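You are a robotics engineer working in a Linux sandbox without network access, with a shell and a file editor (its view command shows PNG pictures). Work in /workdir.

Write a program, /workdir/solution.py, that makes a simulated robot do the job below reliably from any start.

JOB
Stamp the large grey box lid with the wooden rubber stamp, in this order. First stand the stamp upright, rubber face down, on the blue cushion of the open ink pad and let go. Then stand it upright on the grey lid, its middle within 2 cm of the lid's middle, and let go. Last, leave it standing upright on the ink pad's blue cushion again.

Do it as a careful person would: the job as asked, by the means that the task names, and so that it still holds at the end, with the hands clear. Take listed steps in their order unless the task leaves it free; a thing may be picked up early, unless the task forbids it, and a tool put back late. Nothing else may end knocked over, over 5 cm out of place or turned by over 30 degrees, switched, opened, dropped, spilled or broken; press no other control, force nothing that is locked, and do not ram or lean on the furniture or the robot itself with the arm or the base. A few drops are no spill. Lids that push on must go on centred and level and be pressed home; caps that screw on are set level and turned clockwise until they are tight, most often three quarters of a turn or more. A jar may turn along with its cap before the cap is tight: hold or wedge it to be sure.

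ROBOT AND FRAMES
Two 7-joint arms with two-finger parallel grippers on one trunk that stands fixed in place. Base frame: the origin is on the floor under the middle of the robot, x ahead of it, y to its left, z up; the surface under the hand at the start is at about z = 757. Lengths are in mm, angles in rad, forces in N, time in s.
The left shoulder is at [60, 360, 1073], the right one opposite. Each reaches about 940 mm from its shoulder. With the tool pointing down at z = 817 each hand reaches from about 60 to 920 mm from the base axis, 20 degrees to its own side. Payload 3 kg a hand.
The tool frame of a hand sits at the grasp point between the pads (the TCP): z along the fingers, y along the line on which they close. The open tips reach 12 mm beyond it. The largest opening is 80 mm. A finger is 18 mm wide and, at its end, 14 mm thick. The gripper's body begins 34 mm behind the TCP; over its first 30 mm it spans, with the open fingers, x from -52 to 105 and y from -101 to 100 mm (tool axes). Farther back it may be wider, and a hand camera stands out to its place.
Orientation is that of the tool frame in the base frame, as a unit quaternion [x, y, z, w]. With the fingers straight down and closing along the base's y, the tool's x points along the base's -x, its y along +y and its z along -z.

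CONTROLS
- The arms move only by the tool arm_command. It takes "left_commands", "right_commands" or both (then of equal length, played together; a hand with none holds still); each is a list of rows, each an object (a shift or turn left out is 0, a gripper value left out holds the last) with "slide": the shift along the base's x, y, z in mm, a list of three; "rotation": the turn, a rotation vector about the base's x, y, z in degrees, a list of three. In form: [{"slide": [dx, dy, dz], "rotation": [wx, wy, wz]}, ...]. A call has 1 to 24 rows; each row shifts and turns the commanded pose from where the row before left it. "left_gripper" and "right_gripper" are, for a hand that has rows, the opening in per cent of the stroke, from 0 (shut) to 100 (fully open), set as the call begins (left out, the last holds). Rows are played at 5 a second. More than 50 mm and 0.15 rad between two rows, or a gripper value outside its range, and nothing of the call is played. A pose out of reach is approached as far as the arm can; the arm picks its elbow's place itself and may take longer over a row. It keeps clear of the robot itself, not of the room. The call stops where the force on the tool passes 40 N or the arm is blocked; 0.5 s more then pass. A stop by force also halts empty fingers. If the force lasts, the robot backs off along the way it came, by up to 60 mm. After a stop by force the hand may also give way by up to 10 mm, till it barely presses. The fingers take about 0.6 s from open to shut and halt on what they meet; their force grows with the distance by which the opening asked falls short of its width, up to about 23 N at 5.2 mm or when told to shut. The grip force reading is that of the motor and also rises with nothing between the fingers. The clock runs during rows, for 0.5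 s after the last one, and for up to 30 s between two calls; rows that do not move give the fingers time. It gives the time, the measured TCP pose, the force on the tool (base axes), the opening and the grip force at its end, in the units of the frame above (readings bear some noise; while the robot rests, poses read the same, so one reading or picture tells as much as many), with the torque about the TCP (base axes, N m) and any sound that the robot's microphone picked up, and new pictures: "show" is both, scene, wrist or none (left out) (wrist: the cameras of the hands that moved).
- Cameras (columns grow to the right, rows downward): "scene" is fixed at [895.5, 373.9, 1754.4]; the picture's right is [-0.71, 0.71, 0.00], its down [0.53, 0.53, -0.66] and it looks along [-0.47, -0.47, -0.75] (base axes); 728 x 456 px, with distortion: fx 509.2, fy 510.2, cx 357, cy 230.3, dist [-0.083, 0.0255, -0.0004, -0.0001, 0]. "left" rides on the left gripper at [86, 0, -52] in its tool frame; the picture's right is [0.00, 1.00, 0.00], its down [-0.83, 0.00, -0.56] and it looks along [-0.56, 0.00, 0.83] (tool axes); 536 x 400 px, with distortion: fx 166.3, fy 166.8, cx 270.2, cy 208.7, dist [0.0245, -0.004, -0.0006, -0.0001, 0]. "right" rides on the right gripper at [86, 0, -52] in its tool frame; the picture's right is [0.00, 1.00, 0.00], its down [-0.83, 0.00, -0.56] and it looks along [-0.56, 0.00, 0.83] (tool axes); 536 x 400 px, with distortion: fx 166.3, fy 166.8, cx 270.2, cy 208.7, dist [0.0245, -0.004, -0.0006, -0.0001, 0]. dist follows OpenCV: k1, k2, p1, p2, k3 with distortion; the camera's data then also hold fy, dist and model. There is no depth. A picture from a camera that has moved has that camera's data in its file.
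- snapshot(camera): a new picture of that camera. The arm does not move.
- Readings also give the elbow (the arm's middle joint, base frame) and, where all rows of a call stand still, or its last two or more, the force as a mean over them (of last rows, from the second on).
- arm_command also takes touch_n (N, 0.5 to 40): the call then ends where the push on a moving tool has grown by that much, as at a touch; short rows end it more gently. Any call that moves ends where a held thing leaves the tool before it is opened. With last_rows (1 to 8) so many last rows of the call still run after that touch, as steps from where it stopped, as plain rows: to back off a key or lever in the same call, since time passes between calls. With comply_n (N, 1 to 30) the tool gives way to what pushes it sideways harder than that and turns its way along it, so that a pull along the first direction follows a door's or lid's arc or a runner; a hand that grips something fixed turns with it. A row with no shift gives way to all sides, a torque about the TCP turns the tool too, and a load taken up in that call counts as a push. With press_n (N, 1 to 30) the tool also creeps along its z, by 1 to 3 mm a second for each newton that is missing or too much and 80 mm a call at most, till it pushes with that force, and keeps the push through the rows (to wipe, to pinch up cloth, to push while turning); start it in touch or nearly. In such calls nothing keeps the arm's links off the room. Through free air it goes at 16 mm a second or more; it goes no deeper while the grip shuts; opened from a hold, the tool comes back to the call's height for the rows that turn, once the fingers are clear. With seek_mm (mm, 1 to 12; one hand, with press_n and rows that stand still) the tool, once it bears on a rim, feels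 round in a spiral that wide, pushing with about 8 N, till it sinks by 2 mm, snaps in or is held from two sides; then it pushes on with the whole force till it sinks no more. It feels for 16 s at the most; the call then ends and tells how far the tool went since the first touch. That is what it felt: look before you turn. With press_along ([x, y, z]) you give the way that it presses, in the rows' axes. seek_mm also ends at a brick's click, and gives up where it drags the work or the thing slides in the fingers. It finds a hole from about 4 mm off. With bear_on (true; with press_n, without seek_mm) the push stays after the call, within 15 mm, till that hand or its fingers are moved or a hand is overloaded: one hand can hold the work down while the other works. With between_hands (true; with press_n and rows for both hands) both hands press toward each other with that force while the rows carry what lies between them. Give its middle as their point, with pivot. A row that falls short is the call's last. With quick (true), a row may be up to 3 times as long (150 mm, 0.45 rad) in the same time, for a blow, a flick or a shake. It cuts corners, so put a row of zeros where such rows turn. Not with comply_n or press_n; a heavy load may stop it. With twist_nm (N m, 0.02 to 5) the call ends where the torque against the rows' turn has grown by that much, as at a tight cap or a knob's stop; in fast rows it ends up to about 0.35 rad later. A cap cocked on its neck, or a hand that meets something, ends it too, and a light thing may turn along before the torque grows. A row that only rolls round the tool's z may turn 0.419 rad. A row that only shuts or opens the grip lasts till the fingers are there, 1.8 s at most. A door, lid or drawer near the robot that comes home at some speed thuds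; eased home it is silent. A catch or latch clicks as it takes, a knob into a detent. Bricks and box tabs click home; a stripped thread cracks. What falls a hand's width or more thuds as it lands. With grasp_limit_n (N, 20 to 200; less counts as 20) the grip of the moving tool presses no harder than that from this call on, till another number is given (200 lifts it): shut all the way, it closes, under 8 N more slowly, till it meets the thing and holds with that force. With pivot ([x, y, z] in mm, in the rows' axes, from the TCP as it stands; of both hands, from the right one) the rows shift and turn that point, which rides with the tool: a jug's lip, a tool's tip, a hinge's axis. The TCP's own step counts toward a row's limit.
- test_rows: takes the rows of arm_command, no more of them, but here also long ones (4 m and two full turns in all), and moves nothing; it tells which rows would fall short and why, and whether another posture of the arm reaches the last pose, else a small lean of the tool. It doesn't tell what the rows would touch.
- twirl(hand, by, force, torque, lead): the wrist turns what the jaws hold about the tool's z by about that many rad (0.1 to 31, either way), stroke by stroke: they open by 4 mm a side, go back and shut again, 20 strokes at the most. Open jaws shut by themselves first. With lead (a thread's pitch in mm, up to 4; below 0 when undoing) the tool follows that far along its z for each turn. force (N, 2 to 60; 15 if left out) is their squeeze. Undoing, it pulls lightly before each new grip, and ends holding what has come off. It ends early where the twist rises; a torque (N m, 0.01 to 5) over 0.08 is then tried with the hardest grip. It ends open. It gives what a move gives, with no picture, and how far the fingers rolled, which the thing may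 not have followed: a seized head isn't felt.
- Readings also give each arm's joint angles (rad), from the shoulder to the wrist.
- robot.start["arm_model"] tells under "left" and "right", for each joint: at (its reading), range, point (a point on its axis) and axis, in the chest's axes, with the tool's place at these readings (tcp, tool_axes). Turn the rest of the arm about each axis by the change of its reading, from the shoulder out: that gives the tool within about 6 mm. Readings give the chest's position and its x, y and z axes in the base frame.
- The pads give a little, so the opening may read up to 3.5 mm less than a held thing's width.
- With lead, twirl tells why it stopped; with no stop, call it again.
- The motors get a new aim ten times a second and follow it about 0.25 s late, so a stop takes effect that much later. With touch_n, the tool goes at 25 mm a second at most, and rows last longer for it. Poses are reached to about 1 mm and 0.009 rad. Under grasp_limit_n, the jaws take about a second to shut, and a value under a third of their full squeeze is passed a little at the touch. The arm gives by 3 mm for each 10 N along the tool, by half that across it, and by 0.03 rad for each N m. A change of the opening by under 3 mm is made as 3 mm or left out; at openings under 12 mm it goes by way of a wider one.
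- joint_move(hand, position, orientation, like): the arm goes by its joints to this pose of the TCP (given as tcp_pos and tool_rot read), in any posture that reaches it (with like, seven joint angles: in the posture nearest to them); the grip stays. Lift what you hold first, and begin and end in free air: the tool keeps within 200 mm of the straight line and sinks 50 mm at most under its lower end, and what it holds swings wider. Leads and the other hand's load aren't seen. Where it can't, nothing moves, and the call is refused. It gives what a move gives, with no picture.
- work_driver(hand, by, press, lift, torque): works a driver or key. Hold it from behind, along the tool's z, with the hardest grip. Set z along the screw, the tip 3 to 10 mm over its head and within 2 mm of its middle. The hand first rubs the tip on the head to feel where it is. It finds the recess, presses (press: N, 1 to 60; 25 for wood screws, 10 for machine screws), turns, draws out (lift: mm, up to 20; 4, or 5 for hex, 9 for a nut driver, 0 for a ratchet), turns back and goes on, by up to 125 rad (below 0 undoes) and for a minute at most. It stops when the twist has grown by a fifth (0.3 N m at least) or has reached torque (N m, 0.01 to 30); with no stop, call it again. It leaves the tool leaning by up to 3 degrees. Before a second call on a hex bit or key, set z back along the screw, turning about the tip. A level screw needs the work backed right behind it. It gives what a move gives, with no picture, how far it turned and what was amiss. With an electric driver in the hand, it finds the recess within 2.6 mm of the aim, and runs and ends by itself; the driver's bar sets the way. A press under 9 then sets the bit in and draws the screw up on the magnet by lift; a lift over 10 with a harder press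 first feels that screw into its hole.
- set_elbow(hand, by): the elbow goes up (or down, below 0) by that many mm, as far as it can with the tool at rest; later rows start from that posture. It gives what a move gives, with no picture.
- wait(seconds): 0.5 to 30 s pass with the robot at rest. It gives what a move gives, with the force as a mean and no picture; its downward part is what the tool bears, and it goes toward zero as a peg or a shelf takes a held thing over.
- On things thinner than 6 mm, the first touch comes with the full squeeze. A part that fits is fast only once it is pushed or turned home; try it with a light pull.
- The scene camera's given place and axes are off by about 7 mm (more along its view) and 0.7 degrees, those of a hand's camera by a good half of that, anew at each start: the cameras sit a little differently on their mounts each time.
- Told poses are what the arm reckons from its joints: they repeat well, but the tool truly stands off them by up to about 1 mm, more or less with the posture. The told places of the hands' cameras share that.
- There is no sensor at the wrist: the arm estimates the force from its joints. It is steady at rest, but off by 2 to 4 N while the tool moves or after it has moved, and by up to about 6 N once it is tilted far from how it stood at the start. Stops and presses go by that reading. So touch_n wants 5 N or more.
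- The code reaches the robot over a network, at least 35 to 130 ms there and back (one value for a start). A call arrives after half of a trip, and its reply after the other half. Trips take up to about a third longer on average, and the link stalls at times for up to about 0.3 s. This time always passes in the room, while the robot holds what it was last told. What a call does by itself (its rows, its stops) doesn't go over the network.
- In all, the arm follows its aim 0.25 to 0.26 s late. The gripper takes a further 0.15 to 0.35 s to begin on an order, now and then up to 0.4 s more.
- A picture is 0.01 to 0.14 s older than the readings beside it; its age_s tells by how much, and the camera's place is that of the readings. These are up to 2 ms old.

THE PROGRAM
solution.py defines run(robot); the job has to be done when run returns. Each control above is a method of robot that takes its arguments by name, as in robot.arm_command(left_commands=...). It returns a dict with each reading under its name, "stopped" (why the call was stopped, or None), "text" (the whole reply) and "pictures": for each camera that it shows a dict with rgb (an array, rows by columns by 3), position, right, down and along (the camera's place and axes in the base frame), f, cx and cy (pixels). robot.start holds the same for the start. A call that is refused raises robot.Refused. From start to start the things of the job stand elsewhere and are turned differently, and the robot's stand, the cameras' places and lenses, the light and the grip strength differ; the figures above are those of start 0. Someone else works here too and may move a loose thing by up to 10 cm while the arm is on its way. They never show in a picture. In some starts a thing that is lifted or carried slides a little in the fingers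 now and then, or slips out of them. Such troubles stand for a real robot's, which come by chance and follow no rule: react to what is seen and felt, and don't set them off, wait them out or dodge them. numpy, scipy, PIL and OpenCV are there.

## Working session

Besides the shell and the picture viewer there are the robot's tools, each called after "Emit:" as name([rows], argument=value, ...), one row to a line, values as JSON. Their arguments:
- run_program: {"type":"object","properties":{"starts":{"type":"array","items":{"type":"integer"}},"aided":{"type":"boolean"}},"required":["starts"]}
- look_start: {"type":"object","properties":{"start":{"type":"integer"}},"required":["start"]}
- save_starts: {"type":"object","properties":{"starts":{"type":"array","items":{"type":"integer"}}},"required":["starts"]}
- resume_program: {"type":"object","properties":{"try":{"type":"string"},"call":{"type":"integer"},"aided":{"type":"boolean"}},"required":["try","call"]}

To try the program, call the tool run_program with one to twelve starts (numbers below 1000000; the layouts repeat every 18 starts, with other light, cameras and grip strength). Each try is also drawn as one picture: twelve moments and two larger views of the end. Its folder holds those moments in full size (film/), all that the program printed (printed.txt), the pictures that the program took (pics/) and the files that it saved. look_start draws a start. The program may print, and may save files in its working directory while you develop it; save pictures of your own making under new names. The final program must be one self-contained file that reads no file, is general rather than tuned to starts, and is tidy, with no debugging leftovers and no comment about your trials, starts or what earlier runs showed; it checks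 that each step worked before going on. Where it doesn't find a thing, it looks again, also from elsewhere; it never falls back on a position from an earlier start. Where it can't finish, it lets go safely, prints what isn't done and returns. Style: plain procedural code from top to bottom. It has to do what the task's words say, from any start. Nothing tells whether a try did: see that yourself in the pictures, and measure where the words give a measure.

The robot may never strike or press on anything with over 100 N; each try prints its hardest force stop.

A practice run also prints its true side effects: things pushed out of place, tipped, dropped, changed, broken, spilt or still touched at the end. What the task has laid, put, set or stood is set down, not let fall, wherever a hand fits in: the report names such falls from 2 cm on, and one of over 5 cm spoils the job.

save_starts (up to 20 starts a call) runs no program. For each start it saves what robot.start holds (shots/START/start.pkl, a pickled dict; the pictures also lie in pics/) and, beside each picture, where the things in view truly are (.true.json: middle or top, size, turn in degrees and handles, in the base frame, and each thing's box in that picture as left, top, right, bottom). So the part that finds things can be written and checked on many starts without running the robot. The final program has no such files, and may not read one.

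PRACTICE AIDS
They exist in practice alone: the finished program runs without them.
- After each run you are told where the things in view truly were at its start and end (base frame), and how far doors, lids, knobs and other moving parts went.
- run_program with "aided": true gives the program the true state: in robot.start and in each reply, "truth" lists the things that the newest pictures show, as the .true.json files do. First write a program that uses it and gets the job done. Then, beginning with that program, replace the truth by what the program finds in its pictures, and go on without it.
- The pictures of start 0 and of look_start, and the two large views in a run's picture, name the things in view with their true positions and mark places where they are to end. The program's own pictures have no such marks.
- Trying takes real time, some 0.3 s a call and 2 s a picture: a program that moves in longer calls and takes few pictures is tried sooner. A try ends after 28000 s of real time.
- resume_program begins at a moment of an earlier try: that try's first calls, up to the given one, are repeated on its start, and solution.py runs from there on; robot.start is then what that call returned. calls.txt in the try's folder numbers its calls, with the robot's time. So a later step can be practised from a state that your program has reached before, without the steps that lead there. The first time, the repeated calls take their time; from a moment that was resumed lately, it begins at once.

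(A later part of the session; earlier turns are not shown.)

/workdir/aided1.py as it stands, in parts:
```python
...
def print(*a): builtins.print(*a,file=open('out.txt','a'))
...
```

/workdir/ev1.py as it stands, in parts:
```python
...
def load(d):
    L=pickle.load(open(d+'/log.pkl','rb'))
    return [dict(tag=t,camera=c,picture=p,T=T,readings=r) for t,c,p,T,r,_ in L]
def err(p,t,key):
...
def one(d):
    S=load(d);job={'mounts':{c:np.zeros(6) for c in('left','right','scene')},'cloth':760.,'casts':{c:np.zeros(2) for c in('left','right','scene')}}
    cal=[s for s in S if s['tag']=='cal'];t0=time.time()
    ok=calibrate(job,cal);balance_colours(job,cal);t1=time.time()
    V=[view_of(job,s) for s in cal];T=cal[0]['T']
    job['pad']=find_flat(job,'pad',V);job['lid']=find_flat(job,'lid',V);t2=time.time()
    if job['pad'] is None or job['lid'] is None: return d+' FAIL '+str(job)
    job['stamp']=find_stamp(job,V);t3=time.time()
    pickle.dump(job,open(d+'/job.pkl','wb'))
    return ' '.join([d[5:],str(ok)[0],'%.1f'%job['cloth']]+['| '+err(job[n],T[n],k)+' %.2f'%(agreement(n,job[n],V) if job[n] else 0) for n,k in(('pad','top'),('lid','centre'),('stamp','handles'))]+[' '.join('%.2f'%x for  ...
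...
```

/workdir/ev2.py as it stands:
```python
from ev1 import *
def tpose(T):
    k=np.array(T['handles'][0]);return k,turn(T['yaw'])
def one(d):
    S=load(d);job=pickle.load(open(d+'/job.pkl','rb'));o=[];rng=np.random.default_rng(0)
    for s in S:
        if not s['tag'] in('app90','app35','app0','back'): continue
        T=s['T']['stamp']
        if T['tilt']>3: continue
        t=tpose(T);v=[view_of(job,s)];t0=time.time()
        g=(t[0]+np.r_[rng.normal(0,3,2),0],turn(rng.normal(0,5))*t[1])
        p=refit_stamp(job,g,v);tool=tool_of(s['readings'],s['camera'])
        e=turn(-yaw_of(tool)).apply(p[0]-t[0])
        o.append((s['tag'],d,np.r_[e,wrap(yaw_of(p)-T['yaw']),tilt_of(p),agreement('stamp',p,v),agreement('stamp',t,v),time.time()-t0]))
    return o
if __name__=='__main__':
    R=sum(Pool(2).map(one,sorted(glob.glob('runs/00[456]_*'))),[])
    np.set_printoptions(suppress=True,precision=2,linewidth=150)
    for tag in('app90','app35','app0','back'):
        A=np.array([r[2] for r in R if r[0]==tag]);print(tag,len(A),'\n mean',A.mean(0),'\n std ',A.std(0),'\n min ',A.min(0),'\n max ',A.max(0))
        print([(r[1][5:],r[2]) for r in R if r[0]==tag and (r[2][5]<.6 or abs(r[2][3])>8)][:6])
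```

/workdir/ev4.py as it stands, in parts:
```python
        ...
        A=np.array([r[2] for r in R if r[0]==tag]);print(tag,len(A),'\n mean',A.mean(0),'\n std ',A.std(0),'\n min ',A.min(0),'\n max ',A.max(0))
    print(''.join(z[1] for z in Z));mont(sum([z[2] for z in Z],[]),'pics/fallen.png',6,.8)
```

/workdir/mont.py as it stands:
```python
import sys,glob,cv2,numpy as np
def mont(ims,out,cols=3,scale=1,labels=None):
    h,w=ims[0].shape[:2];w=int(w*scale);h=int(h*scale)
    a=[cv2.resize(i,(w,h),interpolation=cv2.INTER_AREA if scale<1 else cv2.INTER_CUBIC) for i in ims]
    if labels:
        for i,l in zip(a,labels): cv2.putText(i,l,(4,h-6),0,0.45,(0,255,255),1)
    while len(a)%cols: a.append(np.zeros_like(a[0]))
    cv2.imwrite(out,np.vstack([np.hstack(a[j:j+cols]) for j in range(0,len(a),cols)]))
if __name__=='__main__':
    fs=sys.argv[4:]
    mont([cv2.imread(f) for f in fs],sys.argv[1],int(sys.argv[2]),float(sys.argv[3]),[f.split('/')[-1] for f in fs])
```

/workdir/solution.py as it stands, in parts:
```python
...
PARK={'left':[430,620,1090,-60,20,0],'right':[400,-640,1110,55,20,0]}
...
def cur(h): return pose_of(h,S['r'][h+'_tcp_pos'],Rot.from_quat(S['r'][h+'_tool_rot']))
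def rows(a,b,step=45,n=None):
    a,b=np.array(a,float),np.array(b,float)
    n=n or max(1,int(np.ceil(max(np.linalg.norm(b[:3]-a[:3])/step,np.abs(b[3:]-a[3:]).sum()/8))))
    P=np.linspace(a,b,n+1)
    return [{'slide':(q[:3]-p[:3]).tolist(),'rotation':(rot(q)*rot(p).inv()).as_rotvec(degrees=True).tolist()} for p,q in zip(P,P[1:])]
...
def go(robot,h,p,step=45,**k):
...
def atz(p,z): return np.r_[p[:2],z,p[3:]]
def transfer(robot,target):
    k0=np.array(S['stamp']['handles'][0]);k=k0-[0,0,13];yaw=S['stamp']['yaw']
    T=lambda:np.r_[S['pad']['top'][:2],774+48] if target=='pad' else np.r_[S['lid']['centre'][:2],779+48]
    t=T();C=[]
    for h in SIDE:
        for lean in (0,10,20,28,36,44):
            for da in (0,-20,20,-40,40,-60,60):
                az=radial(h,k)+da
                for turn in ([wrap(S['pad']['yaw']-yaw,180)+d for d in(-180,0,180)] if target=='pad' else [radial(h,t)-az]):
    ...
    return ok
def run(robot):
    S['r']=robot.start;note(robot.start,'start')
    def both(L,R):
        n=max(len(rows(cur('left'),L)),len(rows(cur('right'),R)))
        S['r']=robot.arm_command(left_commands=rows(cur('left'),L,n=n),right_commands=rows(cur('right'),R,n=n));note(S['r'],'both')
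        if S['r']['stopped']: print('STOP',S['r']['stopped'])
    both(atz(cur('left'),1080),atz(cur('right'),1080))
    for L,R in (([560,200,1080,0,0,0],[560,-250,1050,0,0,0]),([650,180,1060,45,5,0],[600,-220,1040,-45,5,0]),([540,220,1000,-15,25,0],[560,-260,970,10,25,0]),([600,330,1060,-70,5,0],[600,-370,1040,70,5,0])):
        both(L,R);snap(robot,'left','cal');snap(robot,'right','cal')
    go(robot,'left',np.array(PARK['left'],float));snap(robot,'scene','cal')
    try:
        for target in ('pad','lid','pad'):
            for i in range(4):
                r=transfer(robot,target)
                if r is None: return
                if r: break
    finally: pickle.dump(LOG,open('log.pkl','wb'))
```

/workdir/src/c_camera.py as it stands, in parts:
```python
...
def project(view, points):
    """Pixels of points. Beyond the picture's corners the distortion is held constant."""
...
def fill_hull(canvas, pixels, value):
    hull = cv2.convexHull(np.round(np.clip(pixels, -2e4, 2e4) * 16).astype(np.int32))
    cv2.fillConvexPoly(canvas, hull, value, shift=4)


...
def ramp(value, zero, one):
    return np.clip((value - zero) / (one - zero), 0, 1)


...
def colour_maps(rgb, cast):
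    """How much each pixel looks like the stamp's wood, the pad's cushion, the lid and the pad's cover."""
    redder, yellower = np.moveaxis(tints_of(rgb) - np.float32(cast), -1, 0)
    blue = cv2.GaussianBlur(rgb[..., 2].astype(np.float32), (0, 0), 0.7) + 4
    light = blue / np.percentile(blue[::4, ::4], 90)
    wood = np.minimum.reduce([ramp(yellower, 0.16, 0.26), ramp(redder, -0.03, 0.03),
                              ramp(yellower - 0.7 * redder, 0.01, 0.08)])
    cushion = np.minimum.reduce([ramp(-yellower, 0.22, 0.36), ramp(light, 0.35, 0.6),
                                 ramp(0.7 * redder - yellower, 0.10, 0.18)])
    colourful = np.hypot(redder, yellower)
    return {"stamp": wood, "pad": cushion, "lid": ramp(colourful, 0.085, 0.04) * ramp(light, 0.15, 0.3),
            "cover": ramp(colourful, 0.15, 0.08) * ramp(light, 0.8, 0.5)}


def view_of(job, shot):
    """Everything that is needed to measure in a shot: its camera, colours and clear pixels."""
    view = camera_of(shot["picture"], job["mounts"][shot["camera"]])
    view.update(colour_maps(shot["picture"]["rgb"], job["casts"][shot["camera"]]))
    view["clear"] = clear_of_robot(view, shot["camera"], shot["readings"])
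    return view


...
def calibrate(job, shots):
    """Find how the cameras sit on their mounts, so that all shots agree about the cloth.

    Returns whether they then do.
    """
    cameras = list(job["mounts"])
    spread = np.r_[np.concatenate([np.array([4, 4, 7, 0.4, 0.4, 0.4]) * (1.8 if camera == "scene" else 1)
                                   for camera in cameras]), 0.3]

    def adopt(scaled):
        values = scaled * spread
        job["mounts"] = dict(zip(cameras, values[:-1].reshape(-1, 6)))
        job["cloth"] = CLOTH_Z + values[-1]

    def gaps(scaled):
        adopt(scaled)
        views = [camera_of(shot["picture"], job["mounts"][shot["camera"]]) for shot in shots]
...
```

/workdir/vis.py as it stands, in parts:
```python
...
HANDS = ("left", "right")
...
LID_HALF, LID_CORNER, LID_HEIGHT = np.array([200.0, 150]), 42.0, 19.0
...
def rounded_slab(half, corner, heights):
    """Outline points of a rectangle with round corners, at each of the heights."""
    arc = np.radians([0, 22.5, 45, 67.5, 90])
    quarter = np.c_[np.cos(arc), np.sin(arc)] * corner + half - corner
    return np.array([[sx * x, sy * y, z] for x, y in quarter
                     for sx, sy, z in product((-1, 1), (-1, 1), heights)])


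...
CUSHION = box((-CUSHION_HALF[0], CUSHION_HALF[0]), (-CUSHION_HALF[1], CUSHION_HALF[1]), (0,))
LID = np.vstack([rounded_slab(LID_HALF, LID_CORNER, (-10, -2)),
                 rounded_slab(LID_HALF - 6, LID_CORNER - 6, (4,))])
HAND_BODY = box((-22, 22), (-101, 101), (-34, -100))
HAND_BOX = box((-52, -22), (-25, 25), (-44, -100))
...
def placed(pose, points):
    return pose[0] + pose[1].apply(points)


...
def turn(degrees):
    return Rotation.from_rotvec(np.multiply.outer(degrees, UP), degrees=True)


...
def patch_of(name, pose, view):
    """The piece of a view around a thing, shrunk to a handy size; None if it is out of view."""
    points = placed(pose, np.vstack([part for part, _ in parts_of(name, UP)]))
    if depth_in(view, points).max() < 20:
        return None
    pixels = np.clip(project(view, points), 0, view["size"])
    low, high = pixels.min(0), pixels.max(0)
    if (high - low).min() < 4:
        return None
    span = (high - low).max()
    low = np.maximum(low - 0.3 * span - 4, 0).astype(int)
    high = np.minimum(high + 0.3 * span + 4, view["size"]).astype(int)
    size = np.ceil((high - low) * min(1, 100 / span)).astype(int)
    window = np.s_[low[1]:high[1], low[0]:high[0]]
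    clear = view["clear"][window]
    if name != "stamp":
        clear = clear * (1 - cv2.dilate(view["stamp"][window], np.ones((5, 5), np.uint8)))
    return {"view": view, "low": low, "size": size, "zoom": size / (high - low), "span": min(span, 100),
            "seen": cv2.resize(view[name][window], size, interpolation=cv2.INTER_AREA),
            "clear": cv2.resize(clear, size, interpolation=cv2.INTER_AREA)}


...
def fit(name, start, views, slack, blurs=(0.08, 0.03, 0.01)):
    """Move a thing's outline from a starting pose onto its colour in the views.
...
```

View /workdir/pics/padhover.png

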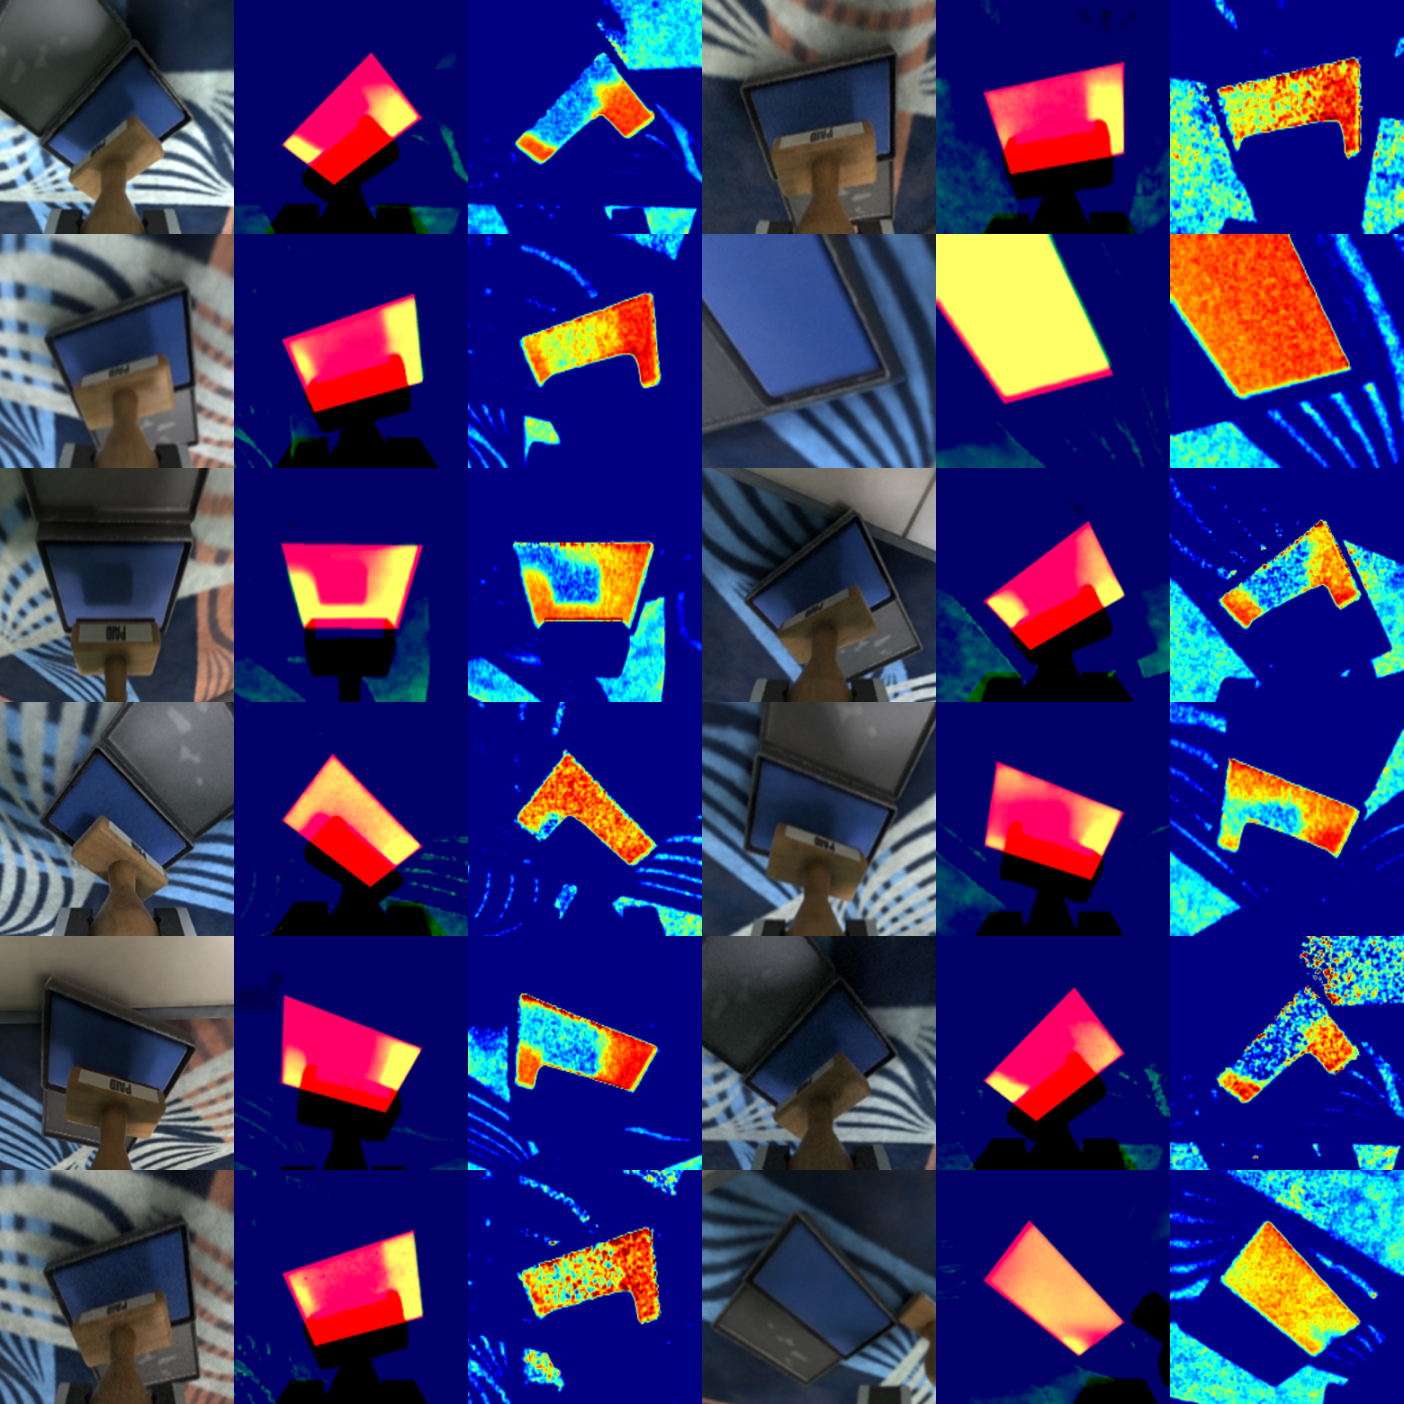

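```bash
cd /workdir && python3 - <<'E'
s=open('src/c_camera.py').read()
a=s.index('    cushion = np.minimum.reduce');b=s.index('def view_of')
s=s[:a]+'''    lit_cushion = np.minimum.reduce([ramp(-yellower, 0.22, 0.36), ramp(light, 0.35, 0.6),
                                     ramp(0.7 * redder - yellower, 0.10, 0.18)])
    cushion = np.maximum(lit_cushion, ramp(-yellower, 0.40, 0.48))
    colourful = np.hypot(redder, yellower)
    return {"stamp": wood,
            "pad": cushion,
            "shade": (1 - cushion) * ramp(-yellower, 0.2, 0.3) * ramp(light, 0.7, 0.5),
            "lid": ramp(colourful, 0.085, 0.04) * ramp(light, 0.15, 0.3),
            "cover": ramp(colourful, 0.15, 0.08) * ramp(light, 0.8, 0.5)}


'''+s[b:]
s=s.replace('''"""How much each pixel looks like the stamp's wood, the pad's cushion, the lid and the pad's cover."""''','''"""How much each pixel looks like the stamp's wood, the pad's cushion, the lid and the pad's cover.

    "shade" is the dark blue that may be either the cloth or the cushion in a shadow.
    """''')
open('src/c_camera.py','w').write(s)
s=open('src/d_find.py').read()
s=s.replace('''    return {"view": view, "low"''','''    if name == "pad":
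        clear = clear * (1 - 0.85 * view["shade"][window])
    return {"view": view, "low"''')
open('src/d_find.py','w').write(s)
s=open('ev4.py').read()
s=s.replace("    if F:","    if F and len(sys.argv)>1:").replace(";mont(sum([z[2] for z in Z],[]),'pics/fallen.png',6,.8)","\n    for r in R:\n        if r[2][3]<.55 or np.linalg.norm(r[2][:2])>4.5: print(r)")
open('ev4.py','w').write(s)
E
cat src/[a-d]_*.py > vis.py; OMP_NUM_THREADS=1 python3 ev4.py
```

```text
padown 57 
 mean [-0.6   0.29  0.17  0.86  0.82  0.43  0.01] 
 std  [0.98 0.96 0.62 0.06 0.08 0.1  0.  ] 
 min  [-2.25 -2.31 -0.99  0.69  0.61  0.15  0.01] 
 max  [1.81 1.87 2.34 0.96 0.96 0.6  0.02]
padall 57 
 mean [-0.54  0.19  0.16  0.82  0.8   0.35  0.02] 
 std  [0.91 0.88 0.61 0.07 0.08 0.14 0.  ] 
 min  [-2.1  -2.23 -0.95  0.63  0.61 -0.    0.01] 
 max  [1.49 1.89 2.33 0.94 0.94 0.6  0.03]
padfind 57 
 mean [-0.54  0.18  0.16  0.83  0.    0.    0.45] 
 std  [0.92 0.86 0.64 0.07 0.   0.   0.03] 
 min  [-2.09 -2.2  -1.24  0.63  0.    0.    0.41] 
 max  [1.61 1.87 2.42 0.94 0.   0.   0.55]
lidown 27 
 mean [1.17 1.49 0.11 0.83 0.81 0.71 0.01] 
 std  [2.85 4.18 1.73 0.05 0.07 0.08 0.  ] 
 min  [-5.3  -4.13 -3.18  0.73  0.66  0.53  0.01] 
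 max  [ 7.85 13.58  3.73  0.93  0.93  0.85  0.02]
lidall 27 
 mean [-0.67  0.57  0.04  0.8   0.8   0.71  0.03] 
 std  [1.34 2.29 1.02 0.09 0.09 0.09 0.01] 
 min  [-2.4  -3.95 -3.71  0.51  0.51  0.46  0.02] 
 max  [3.83 4.33 1.48 0.87 0.87 0.81 0.06]
lidfind 27 
 mean [-0.69  0.44  0.11  0.76  0.    0.07  0.13] 
 std  [1.25 2.19 0.94 0.22 0.   0.26 0.04] 
 min  [-2.61 -3.88 -3.42  0.    0.    0.    0.  ] 
 max  [3.02 4.26 1.49 0.87 0.   1.   0.16]

('lidown', 'runs/004_start10', array([-1.57,  4.25,  0.54,  0.73,  0.72,  0.66,  0.01]))
('lidown', 'runs/004_start2', array([6.24, 5.52, 3.72, 0.78, 0.76, 0.69, 0.02]))
('lidown', 'runs/004_start5', array([-5.3 ,  8.93,  3.67,  0.76,  0.66,  0.6 ,  0.01]))
('lidall', 'runs/004_start5', array([-1.68,  4.33,  1.27,  0.74,  0.74,  0.66,  0.05]))
('lidfind', 'runs/004_start5', array([-1.9 ,  4.26,  1.27,  0.74,  0.  ,  0.  ,  0.15]))
('lidown', 'runs/004_start7', array([4.61, 0.43, 0.52, 0.85, 0.84, 0.79, 0.01]))
('lidall', 'runs/004_start8', array([-2.31,  4.13, -0.87,  0.8 ,  0.79,  0.66,  0.04]))
('lidfind', 'runs/004_start8', array([-2.33,  4.24, -0.87,  0.8 ,  0.  ,  0.  ,  0.14]))
('lidall', 'runs/005_start13', array([-2.07,  2.32, -1.28,  0.51,  0.51,  0.46,  0.06]))
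('lidfind', 'runs/005_start13', array([0., 0., 0., 0., 0., 1., 0.]))
('lidown', 'runs/005_start18', array([ 2.86,  4.55, -1.38,  0.8 ,  0.79,  0.76,  0.01]))
('lidown', 'runs/005_start22', array([-0.94,  8.6 ,  1.55,  0.78,  0.73,  0.69,  0.01]))
('lidown', 'runs/006_start13', array([ 7.85, -1.97, -1.42,  0.79,  0.72,  0.57,  0.01]))
('lidall', 'runs/006_start13', array([-0.01,  0.43, -0.13,  0.51,  0.51,  0.47,  0.02]))
('lidfind', 'runs/006_start13', array([0., 0., 0., 0., 0., 1., 0.]))
('lidown', 'runs/006_start22', array([ 2.09, 13.58,  1.89,  0.77,  0.69,  0.67,  0.01]))
```

```bash
cd /workdir && cat > dbg5.py <<'E'
from ev2 import *
from mont import mont
ims=[]
for d,i in (('runs/006_start13',3),('runs/006_start22',None),('runs/004_start5',3)):
    S=load(d);job=pickle.load(open(d+'/job.pkl','rb'))
    H=[s for s in S if s['tag']=='hover']
    for i in range(0,len(H),3):
        T=H[i]['T'];tcp=np.array(H[i]['readings'][H[i]['camera']+'_tcp_pos'])
        if np.linalg.norm(tcp[:2]-T['lid']['centre'][:2])<30: break
    T=T['lid'];pose=(np.r_[T['centre'][:2],779],turn(T['yaw']))
    for s in H[i:i+3]:
        v=view_of(job,s)
        m=np.zeros(v['lid'].shape,np.uint8);fill_hull(m,project(v,placed(pose,LID)),255)
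        ims+=[cv2.resize(s['picture']['rgb'][...,::-1],(536,400)),cv2.resize(np.dstack([(v['clear']*100).astype(np.uint8),(v['lid']*255).astype(np.uint8),m]),(536,400))]
mont(ims,'pics/lid_dbg5.png',6,.55)
E
python3 dbg5.py
```

```text
(no output)
```

View /workdir/pics/lid_dbg5.png

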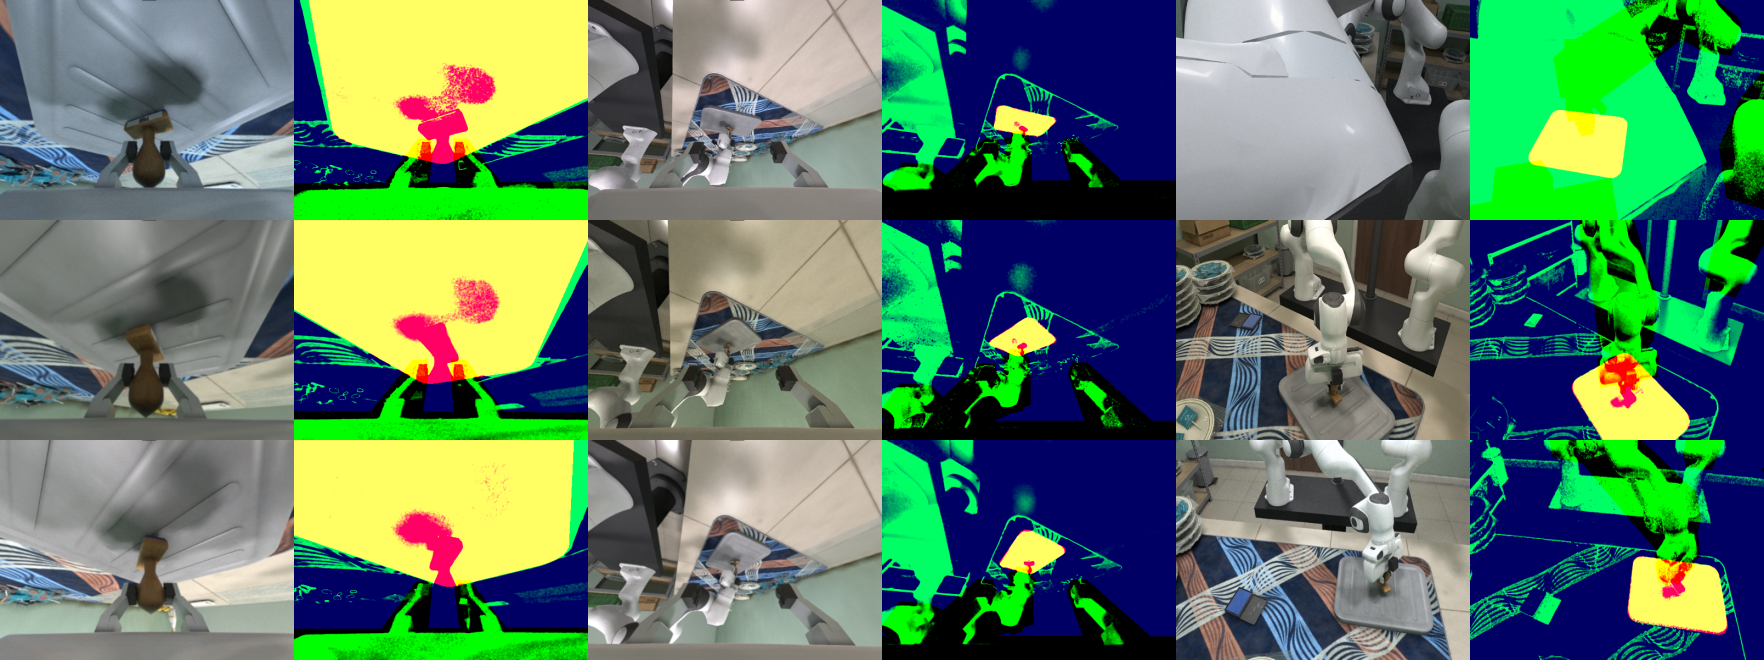

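```bash
cd /workdir && python3 - <<'E'
s=open('src/c_camera.py').read()
s=s.replace('''    cameras = list(job["mounts"])
    spread = np.r_[np.concatenate([np.array([4, 4, 7, 0.4, 0.4, 0.4]) * (1.8 if camera == "scene" else 1)
                                   for camera in cameras]), 0.3]
''','''    spread = np.r_[np.tile([4, 4, 7, 0.4, 0.4, 0.4], 2), 0.3]
''').replace("dict(zip(cameras, values","dict(zip(HANDS, values")
open('src/c_camera.py','w').write(s)
s=open('ev1.py').read()
s=s.replace("for t,c,p,T,r,_ in L]","for t,c,p,T,r,_ in L if c!='scene']").replace(",'scene')",")")
open('ev1.py','w').write(s)
s=open('ev4.py').read().replace('len(H),3','len(H),2').replace('i+3','i+2');open('ev4.py','w').write(s)
E
cat src/[a-d]_*.py > vis.py; OMP_NUM_THREADS=1 python3 ev1.py | cut -c1-128 | head -24
cat > dbg_lid.py <<'E'
from ev1 import *
import vis
P=[(-10,-2,0,6,4),(-10,-2,0,3,4),(-10,-2,0,1,4),(-12,-2,0,1,5),(-12,-2,0,4,6),(-14,-2,0,0,4),(-14,-2,0,2,6)]
def one(d):
    S=load(d);job=pickle.load(open(d+'/job.pkl','rb'))
    cal=[s for s in S if s['tag']=='cal'];T=cal[0]['T']['lid'];o=[]
    H=[s for s in S if s['tag']=='hover'];sets=[cal]
    for i in range(0,len(H),2):
        if np.linalg.norm(np.array(H[i]['readings'][H[i]['camera']+'_tcp_pos'])[:2]-T['centre'][:2])<30: sets+=[H[i:i+1],H[i:i+2]];break
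    else: return None
    sets=[[view_of(job,s) for s in x] for x in sets]
    for lo,hi,a,b,t in P:
        vis.LID=np.vstack([rounded_slab(LID_HALF-a, LID_CORNER, (lo,hi)),rounded_slab(LID_HALF - b, LID_CORNER - b, (t,))])
        o.append([np.linalg.norm(fit('lid',job['lid'],V,(20,20,0,0,0,10),blurs=(.03,.01))[0][:2]-T['centre'][:2]) for V in sets])
    return o
R=np.array([r for r in Pool(2).map(one,sorted(glob.glob('runs/00[45]_*'))) if r])
for i,p in enumerate(P): print(p,R[:,i].mean(0).round(2),R[:,i].max(0).round(2))
E
OMP_NUM_THREADS=1 python3 dbg_lid.py
```

```text
004_start0 T 760.2 |   0.6  -0.5   0.2 y   0.5 0.92 |  -0.1  -2.1   7.2 y  -0.1 0.85 |   0.3  -0.1   0.3 y  -0.2 0.89 -0.04 -0.0
004_start1 T 759.8 |  -0.4   0.5  -0.2 y  -0.5 0.94 |   0.5  -3.3   6.8 y   0.6 0.81 |   0.3  -0.1   0.2 y   1.8 0.78 -0.02 -0.0
004_start10 T 759.9 |  -0.1   0.0  -0.1 y   0.1 0.93 |  -2.1   0.8   6.9 y  -0.1 0.85 |  -0.6  -0.7  -0.6 y   0.2 0.89 -0.02 0.0
004_start11 T 760.0 |   0.2   1.0   0.0 y   0.1 0.93 |  -1.2   1.7   7.0 y   0.4 0.80 |   0.6   0.3   0.7 y   0.8 0.84 -0.01 -0.
004_start2 T 759.9 |   0.2   1.8  -0.1 y   0.2 0.91 |   0.8  -0.8   6.9 y   0.1 0.79 |  -0.6   1.4  -0.2 y   0.8 0.87 -0.07 -0.0
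004_start3 T 759.8 |  -1.3  -0.7  -0.2 y   0.4 0.89 |  -0.3   1.1   6.8 y  -0.4 0.87 |   0.1  -1.0  -0.3 y  -0.3 0.80 0.03 -0.00
004_start4 T 759.9 |  -1.7   2.3  -0.1 y   0.1 0.94 |   0.9   0.9   6.9 y  -0.7 0.86 |  -1.4   0.8  -0.4 y   1.6 0.85 -0.01 -0.0
004_start5 T 760.3 |  -0.7   0.7   0.3 y   0.5 0.80 |   1.4   1.9   7.3 y   0.4 0.84 |   0.1   0.6  -0.1 y  -0.0 0.90 0.01 -0.02
004_start6 T 759.9 |  -0.1  -1.0  -0.1 y   0.1 0.87 |   0.8  -0.3   6.9 y   1.7 0.85 |  -0.0  -1.5   0.1 y  -0.2 0.85 -0.02 0.01
004_start7 T 759.9 |   0.2  -0.3  -0.1 y   0.0 0.93 |  -0.5   2.6   6.9 y   1.8 0.85 |   0.3   0.1  -0.2 y  -0.1 0.86 -0.04 0.00
004_start8 T 760.0 |   2.2   1.6   0.0 y   0.1 0.95 |   0.1  -0.6   7.0 y  -0.4 0.81 |   0.5   0.2   0.1 y  -0.4 0.89 -0.00 -0.0
004_start9 T 760.3 |  -0.1   0.4   0.3 y   0.1 0.88 |   0.5  -2.6   7.3 y   0.2 0.82 |  -0.1  -0.1   0.5 y   0.1 0.88 0.01 0.02 
005_start12 T 760.3 |  -0.1   0.3   0.3 y  -0.0 0.84 |  -1.9  -2.5   7.3 y  -0.3 0.82 |   0.2   0.0   0.9 y  -0.0 0.89 0.00 -0.0
005_start13 T 760.1 |  -0.3  -0.2   0.1 y   0.2 0.83 |   0.5   0.2   7.1 y  -0.0 0.89 |   0.0   0.5  -0.1 y  -0.1 0.91 0.02 -0.0
005_start14 T 759.8 |  -0.9  -0.0  -0.2 y  -0.2 0.87 |  -0.0  -2.5   6.8 y   1.2 0.81 |  -0.1  -0.1  -0.2 y  -0.2 0.90 -0.04 -0.
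005_start15 T 760.5 |  -0.4   0.0   0.5 y  -0.3 0.87 |  -0.2   1.7   7.5 y   1.0 0.87 |   0.7  -0.1   0.4 y   1.9 0.86 -0.01 -0.
005_start16 T 760.3 |   1.0   0.1   0.3 y  -0.4 0.96 |  -1.0   1.5   7.3 y  -0.1 0.87 |   0.5   0.2   0.2 y   1.7 0.84 0.05 0.04
005_start17 T 760.0 |  -1.2   0.6   0.0 y   0.8 0.82 |   1.1   1.3   7.0 y  -0.8 0.89 |  -1.3   0.3   0.7 y   2.1 0.85 0.06 0.04
005_start18 T 760.1 |   0.2  -0.2   0.1 y   0.7 0.92 |  -0.1   0.3   7.1 y  -0.2 0.85 |   0.3  -0.2   0.2 y   0.2 0.90 -0.02 -0.
005_start19 T 760.3 |  -0.9  -0.5   0.3 y  -1.2 0.94 |   0.1  -4.0   7.3 y   0.4 0.80 |   1.5  -1.4   0.7 y   1.1 0.81 -0.00 -0.
005_start20 T 759.7 |   0.4   1.0  -0.3 y   0.4 0.92 |   1.0  -0.5   6.7 y   0.2 0.81 |   0.3   0.4  -0.4 y   0.8 0.89 0.03 0.02
005_start21 T 760.4 |  -0.7  -1.0   0.4 y   0.3 0.86 |   1.1   1.3   7.4 y  -0.4 0.87 |   0.7  -1.5   1.0 y  -0.8 0.80 0.04 0.01
005_start22 T 759.7 |   0.5   1.5  -0.3 y  -0.1 0.94 |   1.4   1.4   6.7 y  -0.4 0.86 |  -0.1   0.8  -0.6 y   2.0 0.85 0.00 0.08
005_start23 T 760.1 |  -1.1  -0.1   0.1 y   0.3 0.83 |  -0.2   1.8   7.1 y   0.4 0.85 |  -0.5  -0.2  -0.3 y   0.2 0.92 -0.02 -0.
(-10, -2, 0, 6, 4) [1.92 7.54 3.8 ] [ 3.82 21.22 10.32]
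(-10, -2, 0, 3, 4) [1.77 6.39 3.3 ] [ 3.61 15.89 10.28]
(-10, -2, 0, 1, 4) [1.78 5.2  2.98] [ 3.54 14.33  9.37]
(-12, -2, 0, 1, 5) [1.94 5.55 2.95] [ 3.23 14.11  9.43]
(-12, -2, 0, 4, 6) [1.98 5.39 3.32] [ 3.16 13.84 10.  ]
(-14, -2, 0, 0, 4) [2.39 5.22 3.43] [ 4.08 16.24  8.39]
(-14, -2, 0, 2, 6) [2.23 6.31 3.26] [ 3.98 13.11  7.97]
```

```bash
cd /workdir && python3 - <<'E'
s=open('src/b_shapes.py').read()
a=s.index('LID = np');b=s.index('HAND_BODY')
s=s[:a]+'LID = rounded_slab(LID_HALF, LID_CORNER, (-11, 4))\n'+s[b:]
open('src/b_shapes.py','w').write(s)
E
cat src/[a-d]_*.py > vis.py
ls runs/005_start20; for r in 005_start20 006_start4 006_start16 005_start13; do echo == $r; cut -c1-220 runs/$r/out.txt; done; cat exp_head.py | head -50
```

```text
calls.txt
film
film.png
job.pkl
log.pkl
mount.pkl
out.txt
pics
printed.txt
solution.py
== 005_start20
plan pad right [ 647. -312.  821.  -15.    0.    0.] [ 556. -161.  835.   57.    0.    0.] 503
placed True [556.0, -162.0, 813.0] -18.0 0 [ 556. -161.  835.]
plan lid left [ 556. -162.  835.  -46.    0.    0.] [640. 173. 840. -18.   0.   0.] 633
SLID go [-7.6 -0.7 29.1] ([561.0, -169.0, 813.0], -11.0, 0) 0.0 52.2
STOP stopped in row 2 (left hand): the held thing left the tool; the commanded pose is now the measured one [556.2, -162.8, 864.1] []
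SLID lifted [-7.6 -0.7 29.1] ([561.0, -169.0, 813.0], -11.0, 0) 0.0 52.2
SLID hover [-7.6 -0.7 29.1] ([561.0, -169.0, 813.0], -11.0, 0) 0.0 52.2
SLID hover [-7.6 -0.7 29.1] ([561.0, -169.0, 813.0], -11.0, 0) 0.0 52.2
SLID hover [-7.6 -0.7 29.1] ([561.0, -169.0, 813.0], -11.0, 0) 0.0 52.2
SLID grip [-7.7 -0.7 29. ] ([561.0, -169.0, 813.0], -11.0, 0) 80.1 54.4
placed False [561.0, -169.0, 813.0] -11.0 0 [640. 173. 840.]
plan lid left [ 561. -169.  835.  -47.    0.    0.] [640. 173. 840. -18.   0.   0.] 641
SLID go [25.8 47.3 84.6] ([587.0, -43.0, 777.0], -12.0, 94) 0.0 65.4
STOP stopped in row 5 (left hand): the held thing left the tool; the commanded pose is now the measured one [582.8, -75.1, 860.6] []
SLID hover [25.8 47.3 84.6] ([587.0, -43.0, 777.0], -12.0, 94) 0.0 65.4
SLID hover [25.8 47.3 84.6] ([587.0, -43.0, 777.0], -12.0, 94) 0.0 65.4
SLID hover [25.8 47.3 84.6] ([587.0, -43.0, 777.0], -12.0, 94) 0.0 65.4
SLID grip [25.8 47.  84.8] ([587.0, -43.0, 777.0], -12.0, 94) 79.8 67.4
placed False [587.0, -43.0, 777.0] -12.0 94 [640. 173. 840.]
== 006_start4
plan pad right [ 655. -151.  808.   39.    0.    0.] [ 465. -414.  822.  -31.    0.    0.] 546
width 27.4 41.1 [0.2, -0.4, 0.8] 0.0
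SLID go [ 2.1 -0.7 -4.8] ([464.0, -414.0, 843.0], -166.0, 1) 24.1 27.4
SLID hover [ 2.1 -0.7 -4.8] ([463.0, -414.0, 843.0], -166.0, 1) 24.1 27.4
SLID hover [ 2.1 -0.7 -4.8] ([464.0, -414.0, 843.0], -166.0, 1) 24.1 27.4
SLID hover [ 2.1 -0.7 -4.8] ([464.0, -414.0, 843.0], -166.0, 1) 24.1 27.4
SLID go [ 1.9 -1.  -5. ] ([464.0, -414.0, 814.0], -166.0, 2) 24.1 31.2
SLID grip [ 2.   1.3 -4. ] ([464.0, -413.0, 813.0], -166.0, 0) 79.9 32.6
placed True [464.0, -413.0, 813.0] -166.0 0 [ 465. -414.  822.]
plan lid right [ 464. -413.  822.   -7.   10.    0.] [603. 199. 827.  46.  10.   0.] 659
width 27.4 40.7 [-1.3, -1.0, 0.9] 10.0
SLID go [ 36.9 -34.9  33.4] ([540.0, -68.0, 799.0], -116.0, 0) 0.0 48.0
STOP stopped in row 17 (right hand): the held thing left the tool; the commanded pose is now the measured one [551.6, -22.9, 847.0] []
SLID hover [ 36.9 -34.9  33.4] ([540.0, -68.0, 799.0], -116.0, 0) 0.0 48.0
SLID hover [ 36.9 -34.9  33.4] ([540.0, -68.0, 799.0], -116.0, 0) 0.0 48.0
SLID hover [ 36.9 -34.9  33.4] ([540.0, -68.0, 799.0], -116.0, 0) 0.0 48.0
SLID grip [ 37.  -35.   33.5] ([540.0, -68.0, 799.0], -116.0, 0) 79.9 49.6
placed False [540.0, -68.0, 799.0] -116.0 0 [603. 199. 827.]
plan lid left [540. -68. 808. -42.   0.   0.] [603. 199. 827. -17.   0.   0.] 558
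width 27.4 41.0 [0.5, 0.0, 0.3] 0.0
placed True [604.0, 198.0, 818.0] -91.0 0 [603. 199. 827.]
plan pad right [604. 198. 827.  46.  10.   0.] [ 465. -414.  822.  -23.   10.    0.] 659
width 27.4 40.9 [1.2, -0.5, 0.8] 10.0
SLID go [34.4  1.  35.6] ([501.0, -173.0, 806.0], -133.0, 55) 0.0 96.5
STOP stopped in row 17 (right hand): the held thing left the tool; the commanded pose is now the measured one [516.8, -185.7, 847.0] []
SLID hover [46.4 -8.5 43.7] ([493.0, -181.0, 802.0], -133.0, 70) 0.0 96.5
SLID hover [ 67.6 -24.8  73.6] ([478.0, -198.0, 783.0], 47.0, 108) 0.0 96.5
SLID hover [ 70.7 -28.7  73. ] ([475.0, -202.0, 782.0], 47.0, 108) 0.0 96.5
SLID grip [ 70.6 -28.4  72.9] ([475.0, -202.0, 782.0], 47.0, 108) 79.9 98.2
placed False [475.0, -202.0, 782.0] 47.0 108 [ 465. -414.  822.]
== 006_start16
plan pad right [ 811. -123.  808.   18.   10.    0.] [ 447. -327.  822.   -1.   10.    0.] 669
width 26.9 24.6 [-1.0, -1.1, -1.4] 10.0
SLID go [81.5 44.  70.8] ([754.0, -107.0, 776.0], -105.0, 89) 0.0 22.4
STOP stopped in row 3 (right hand): the held thing left the tool; the commanded pose is now the measured one [810.9, -122.8, 847.0] []
SLID lifted [81.5 44.  70.8] ([754.0, -107.0, 776.0], -105.0, 89) 0.0 22.4
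SLID hover [81.5 44.  70.8] ([754.0, -107.0, 776.0], -105.0, 89) 0.0 22.4
SLID hover [81.5 44.  70.8] ([754.0, -107.0, 776.0], -105.0, 89) 0.0 22.4
SLID hover [81.5 44.  70.8] ([754.0, -107.0, 776.0], -105.0, 89) 0.0 22.4
SLID grip [81.6 44.  70.9] ([754.0, -107.0, 776.0], -105.0, 89) 79.8 24.0
placed False [754.0, -107.0, 776.0] -105.0 89 [ 447. -327.  822.]
== 005_start13
plan pad right [ 551. -223.  821.   -4.    0.    0.] [ 661. -174.  835.   37.    0.    0.] 542
placed True [661.0, -174.0, 813.0] -49.0 0 [ 661. -174.  835.]
plan lid right [ 661. -174.  835.   17.   10.    0.] [621. 180. 840.  44.  10.   0.] 658
SLID go [13.5 -0.3 27.6] ([654.0, -176.0, 813.0], -34.0, 0) 0.0 41.2
STOP stopped in row 2 (right hand): the held thing left the tool; the commanded pose is now the measured one [662.1, -173.3, 864.5] []
SLID lifted [13.5 -0.3 27.6] ([654.0, -176.0, 813.0], -34.0, 0) 0.0 41.2
SLID hover [13.5 -0.3 27.6] ([654.0, -176.0, 813.0], -34.0, 0) 0.0 41.2
SLID hover [13.5 -0.3 27.6] ([654.0, -176.0, 813.0], -34.0, 0) 0.0 41.2
SLID hover [13.5 -0.3 27.6] ([654.0, -176.0, 813.0], -34.0, 0) 0.0 41.2
SLID grip [13.5 -0.3 27.6] ([654.0, -176.0, 813.0], -34.0, 0) 79.8 43.2
placed False [654.0, -176.0, 813.0] -34.0 0 [621. 180. 840.]
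plan lid right [ 654. -176.  835.   17.   10.    0.] [621. 180. 840.  44.  10.   0.] 658
SLID grip [ 1.4 -1.   1.8] ([621.0, 179.0, 818.0], -5.0, 0) 80.0 60.4
placed True [621.0, 179.0, 818.0] -5.0 0 [621. 180. 840.]
plan pad right [621. 179. 840.  44.  10.   0.] [ 661. -174.  835.   -0.   10.    0.] 657
SLID go [ 1.8 -0.6 10.2] ([621.0, 179.0, 828.0], -4.0, 1) 31.6 69.7
SLID lifted [ 3.8  0.1 17. ] ([620.0, 178.0, 821.0], -3.0, 1) 31.6 69.7
SLID go [14.1 60.  63.3] ([636.0, 61.0, 796.0], -63.0, 92) 0.0 71.9
MOVED lid go [621.0, 180.0, 772.0] -171.0 ([625.0, 169.0, 772.0], -171.0, 0) [641.7, -3.6, 859.9] [429.6, 619.5, 1090.0] 71.9
STOP stopped in row 8 (right hand): the held thing left the tool; the commanded pose is now the measured one [641.7, -3.6, 859.9] []
SLID hover [14.1 60.  63.3] ([636.0, 61.0, 796.0], -63.0, 92) 0.0 71.9
SLID hover [14.1 60.  63.3] ([636.0, 61.0, 796.0], -63.0, 92) 0.0 71.9
SLID hover [14.1 60.  63.3] ([636.0, 61.0, 796.0], -63.0, 92) 0.0 71.9
SLID grip [14.  60.1 63.5] ([636.0, 61.0, 796.0], -63.0, 92) 80.0 73.6
placed False [636.0, 61.0, 796.0] -63.0 92 [ 661. -174.  835.]
import numpy as np, pickle
from scipy.spatial.transform import Rotation as Rot
S={}
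LOG=[]
DOWN=Rot.from_quat([0,1,0,0])
def ori(az,tilt,roll):
    return Rot.from_euler('z',az,degrees=True)*Rot.from_euler('y',-tilt,degrees=True)*Rot.from_euler('z',roll,degrees=True)*DOWN
def rows_to(h,p,R,step=45,astep=0.14):
    p0=np.array(S['r'][h+'_tcp_pos']);R0=Rot.from_quat(S['r'][h+'_tool_rot'])
    d=np.array(p)-p0;w=(R*R0.inv()).as_rotvec()
    n=max(1,int(np.ceil(max(np.linalg.norm(d)/step,np.linalg.norm(w)/astep))))
    return [{'slide':list(d/n),'rotation':list(np.degrees(w)/n)}]*n
def show(h,tag):
    r=S['r'];print(tag,round(r['clock'],1),r[h+'_tcp_pos'],r[h+'_tool_rot'],'F',r[h+'_wrist_force'],'w',r[h+'_grip_width'],r[h+'_gripper_force'],'q',r[h+'_joint angles'],r['stopped'])
def go(robot,h,p,R,step=45,**k):
    rows=rows_to(h,p,R,step)
    for i in range(0,len(rows),24):
        S['r']=robot.arm_command(**{h+'_commands':rows[i:i+24]},**k)
    show(h,'go %s'%np.round(p))
def grip(robot,h,v):
    S['r']=robot.arm_command(**{h+'_commands':[{}],h+'_gripper':v});show(h,'grip')
def snap(robot,c,tag):
    r=robot.snapshot(camera=c);LOG.append((tag,r,S['r']))
    print('snap',tag,[ (t['centre'],t['yaw'],t['tilt']) for t in r.get('truth',[]) if t['name']=='rubber stamp'])
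    return r
```

```bash
cd /workdir && cp solution.py aided2.py && python3 - <<'E'
s=open('aided2.py').read()
s=s[:s.index('def transfer')]+'''
def run(robot):
    S['r']=robot.start;h='left'
    go(robot,h,atz(cur(h),1000))
    for az,lean in ((0,45),(0,52),(0,58),(-175,-45),(-175,-55),(-175,-62),(-95,-62),(-95,-70)):
        p=np.array([880,330,900,az,lean,0.])
        print(robot.test_rows(left_commands=rows(cur(h),p,n=4)+rows(p,atz(p,775),n=2)))
        go(robot,h,p);go(robot,h,atz(p,860));go(robot,h,atz(p,765),5,touch_n=7)
        print(az,lean,cur(h).round(1),S['r']['stopped'],S['r'][h+'_joint angles'],S['r'][h+'_elbow'],S['r'][h+'_moment'])
        go(robot,h,p)
'''
open('solution.py','w').write(s)
E
python3 -c "
import json,glob
for i in range(18):
    T=json.load(open(glob.glob('shots/%d/**/*scene*.true.json'%i,recursive=True)[0]))
    T=T if isinstance(T,list) else T.get('things',T)
    print(i,[(t['name'][:6],t.get('centre',t.get('top'))[:2],t['yaw']) for t in T if t['name'] in('rubber stamp','box lid') or 'top' in t])"
```

```text
0 [('rubber', [676.0, -395.0], -90.0), ('ink pa', [535.0, -340.0], 174.0), ('box li', [559.0, 117.0], -37.0)]
1 [('rubber', [866.0, -79.0], -90.0), ('ink pa', [479.0, -187.0], 165.0), ('box li', [574.0, 63.0], 169.0)]
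2 [('rubber', [647.0, -312.0], -90.0), ('ink pa', [556.0, -161.0], -18.0), ('box li', [640.0, 173.0], -5.0)]
3 [('rubber', [852.0, -233.0], -90.0), ('ink pa', [749.0, -81.0], -93.0), ('box li', [649.0, 256.0], -121.0)]
4 [('rubber', [655.0, -151.0], -90.0), ('ink pa', [465.0, -414.0], -160.0), ('box li', [603.0, 199.0], -110.0)]
5 [('rubber', [584.0, -214.0], -90.0), ('ink pa', [753.0, -351.0], -14.0), ('box li', [631.0, 251.0], 88.0)]
6 [('rubber', [904.0, -358.0], -90.0), ('ink pa', [642.0, -248.0], 110.0), ('box li', [758.0, 216.0], -98.0)]
7 [('rubber', [682.0, -210.0], -90.0), ('ink pa', [542.0, -117.0], 22.0), ('box li', [704.0, 261.0], 76.0)]
8 [('rubber', [646.0, -298.0], -90.0), ('ink pa', [424.0, -396.0], -37.0), ('box li', [667.0, 74.0], -99.0)]
9 [('rubber', [734.0, -356.0], -90.0), ('ink pa', [639.0, -232.0], -5.0), ('box li', [673.0, 69.0], -178.0)]
10 [('rubber', [601.0, -262.0], -90.0), ('ink pa', [513.0, -76.0], -35.0), ('box li', [560.0, 241.0], 177.0)]
11 [('rubber', [826.0, -205.0], -90.0), ('ink pa', [543.0, -373.0], -116.0), ('box li', [514.0, 247.0], 101.0)]
12 [('rubber', [602.0, -127.0], -90.0), ('ink pa', [684.0, -299.0], 19.0), ('box li', [603.0, 162.0], 24.0)]
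13 [('rubber', [551.0, -223.0], -90.0), ('ink pa', [661.0, -174.0], -49.0), ('box li', [621.0, 180.0], -171.0)]
14 [('rubber', [638.0, -161.0], -90.0), ('ink pa', [585.0, -365.0], 73.0), ('box li', [670.0, 94.0], 166.0)]
15 [('rubber', [741.0, -312.0], -90.0), ('ink pa', [689.0, -137.0], -83.0), ('box li', [685.0, 219.0], -112.0)]
16 [('rubber', [811.0, -123.0], -90.0), ('ink pa', [447.0, -327.0], -109.0), ('box li', [613.0, 181.0], 47.0)]
17 [('rubber', [834.0, -92.0], -90.0), ('ink pa', [797.0, -274.0], -50.0), ('box li', [765.0, 224.0], -73.0)]
```

```bash
cd /workdir && python3 - <<'E'
s=open('aided2.py').read()
s=s[:s.index('def transfer')]+'''
def run(robot):
    S['r']=robot.start;h='right'
    go(robot,'left',atz(cur('left'),1080));go(robot,'left',np.array(PARK['left'],float))
    go(robot,h,atz(cur(h),1080));go(robot,h,np.array([560,-250,1050,0,0,0.]))
    for az,lean in ((15,45),(15,52),(15,58),(105,-55),(105,-62),(105,-70),(190,-45),(190,-55),(190,-62)):
        p=np.array([780,-150,900,az,lean,0.])
        print(robot.test_rows(right_commands=rows(cur(h),p,n=4)+rows(p,atz(p,775),n=2)))
        go(robot,h,p);go(robot,h,atz(p,860));go(robot,h,atz(p,765),5,touch_n=7)
        print(az,lean,cur(h).round(1),S['r']['stopped'],S['r'][h+'_joint angles'],S['r'][h+'_elbow'],S['r'][h+'_moment'])
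        go(robot,h,p)
'''
open('solution.py','w').write(s)
E
```

```text
(no output)
```

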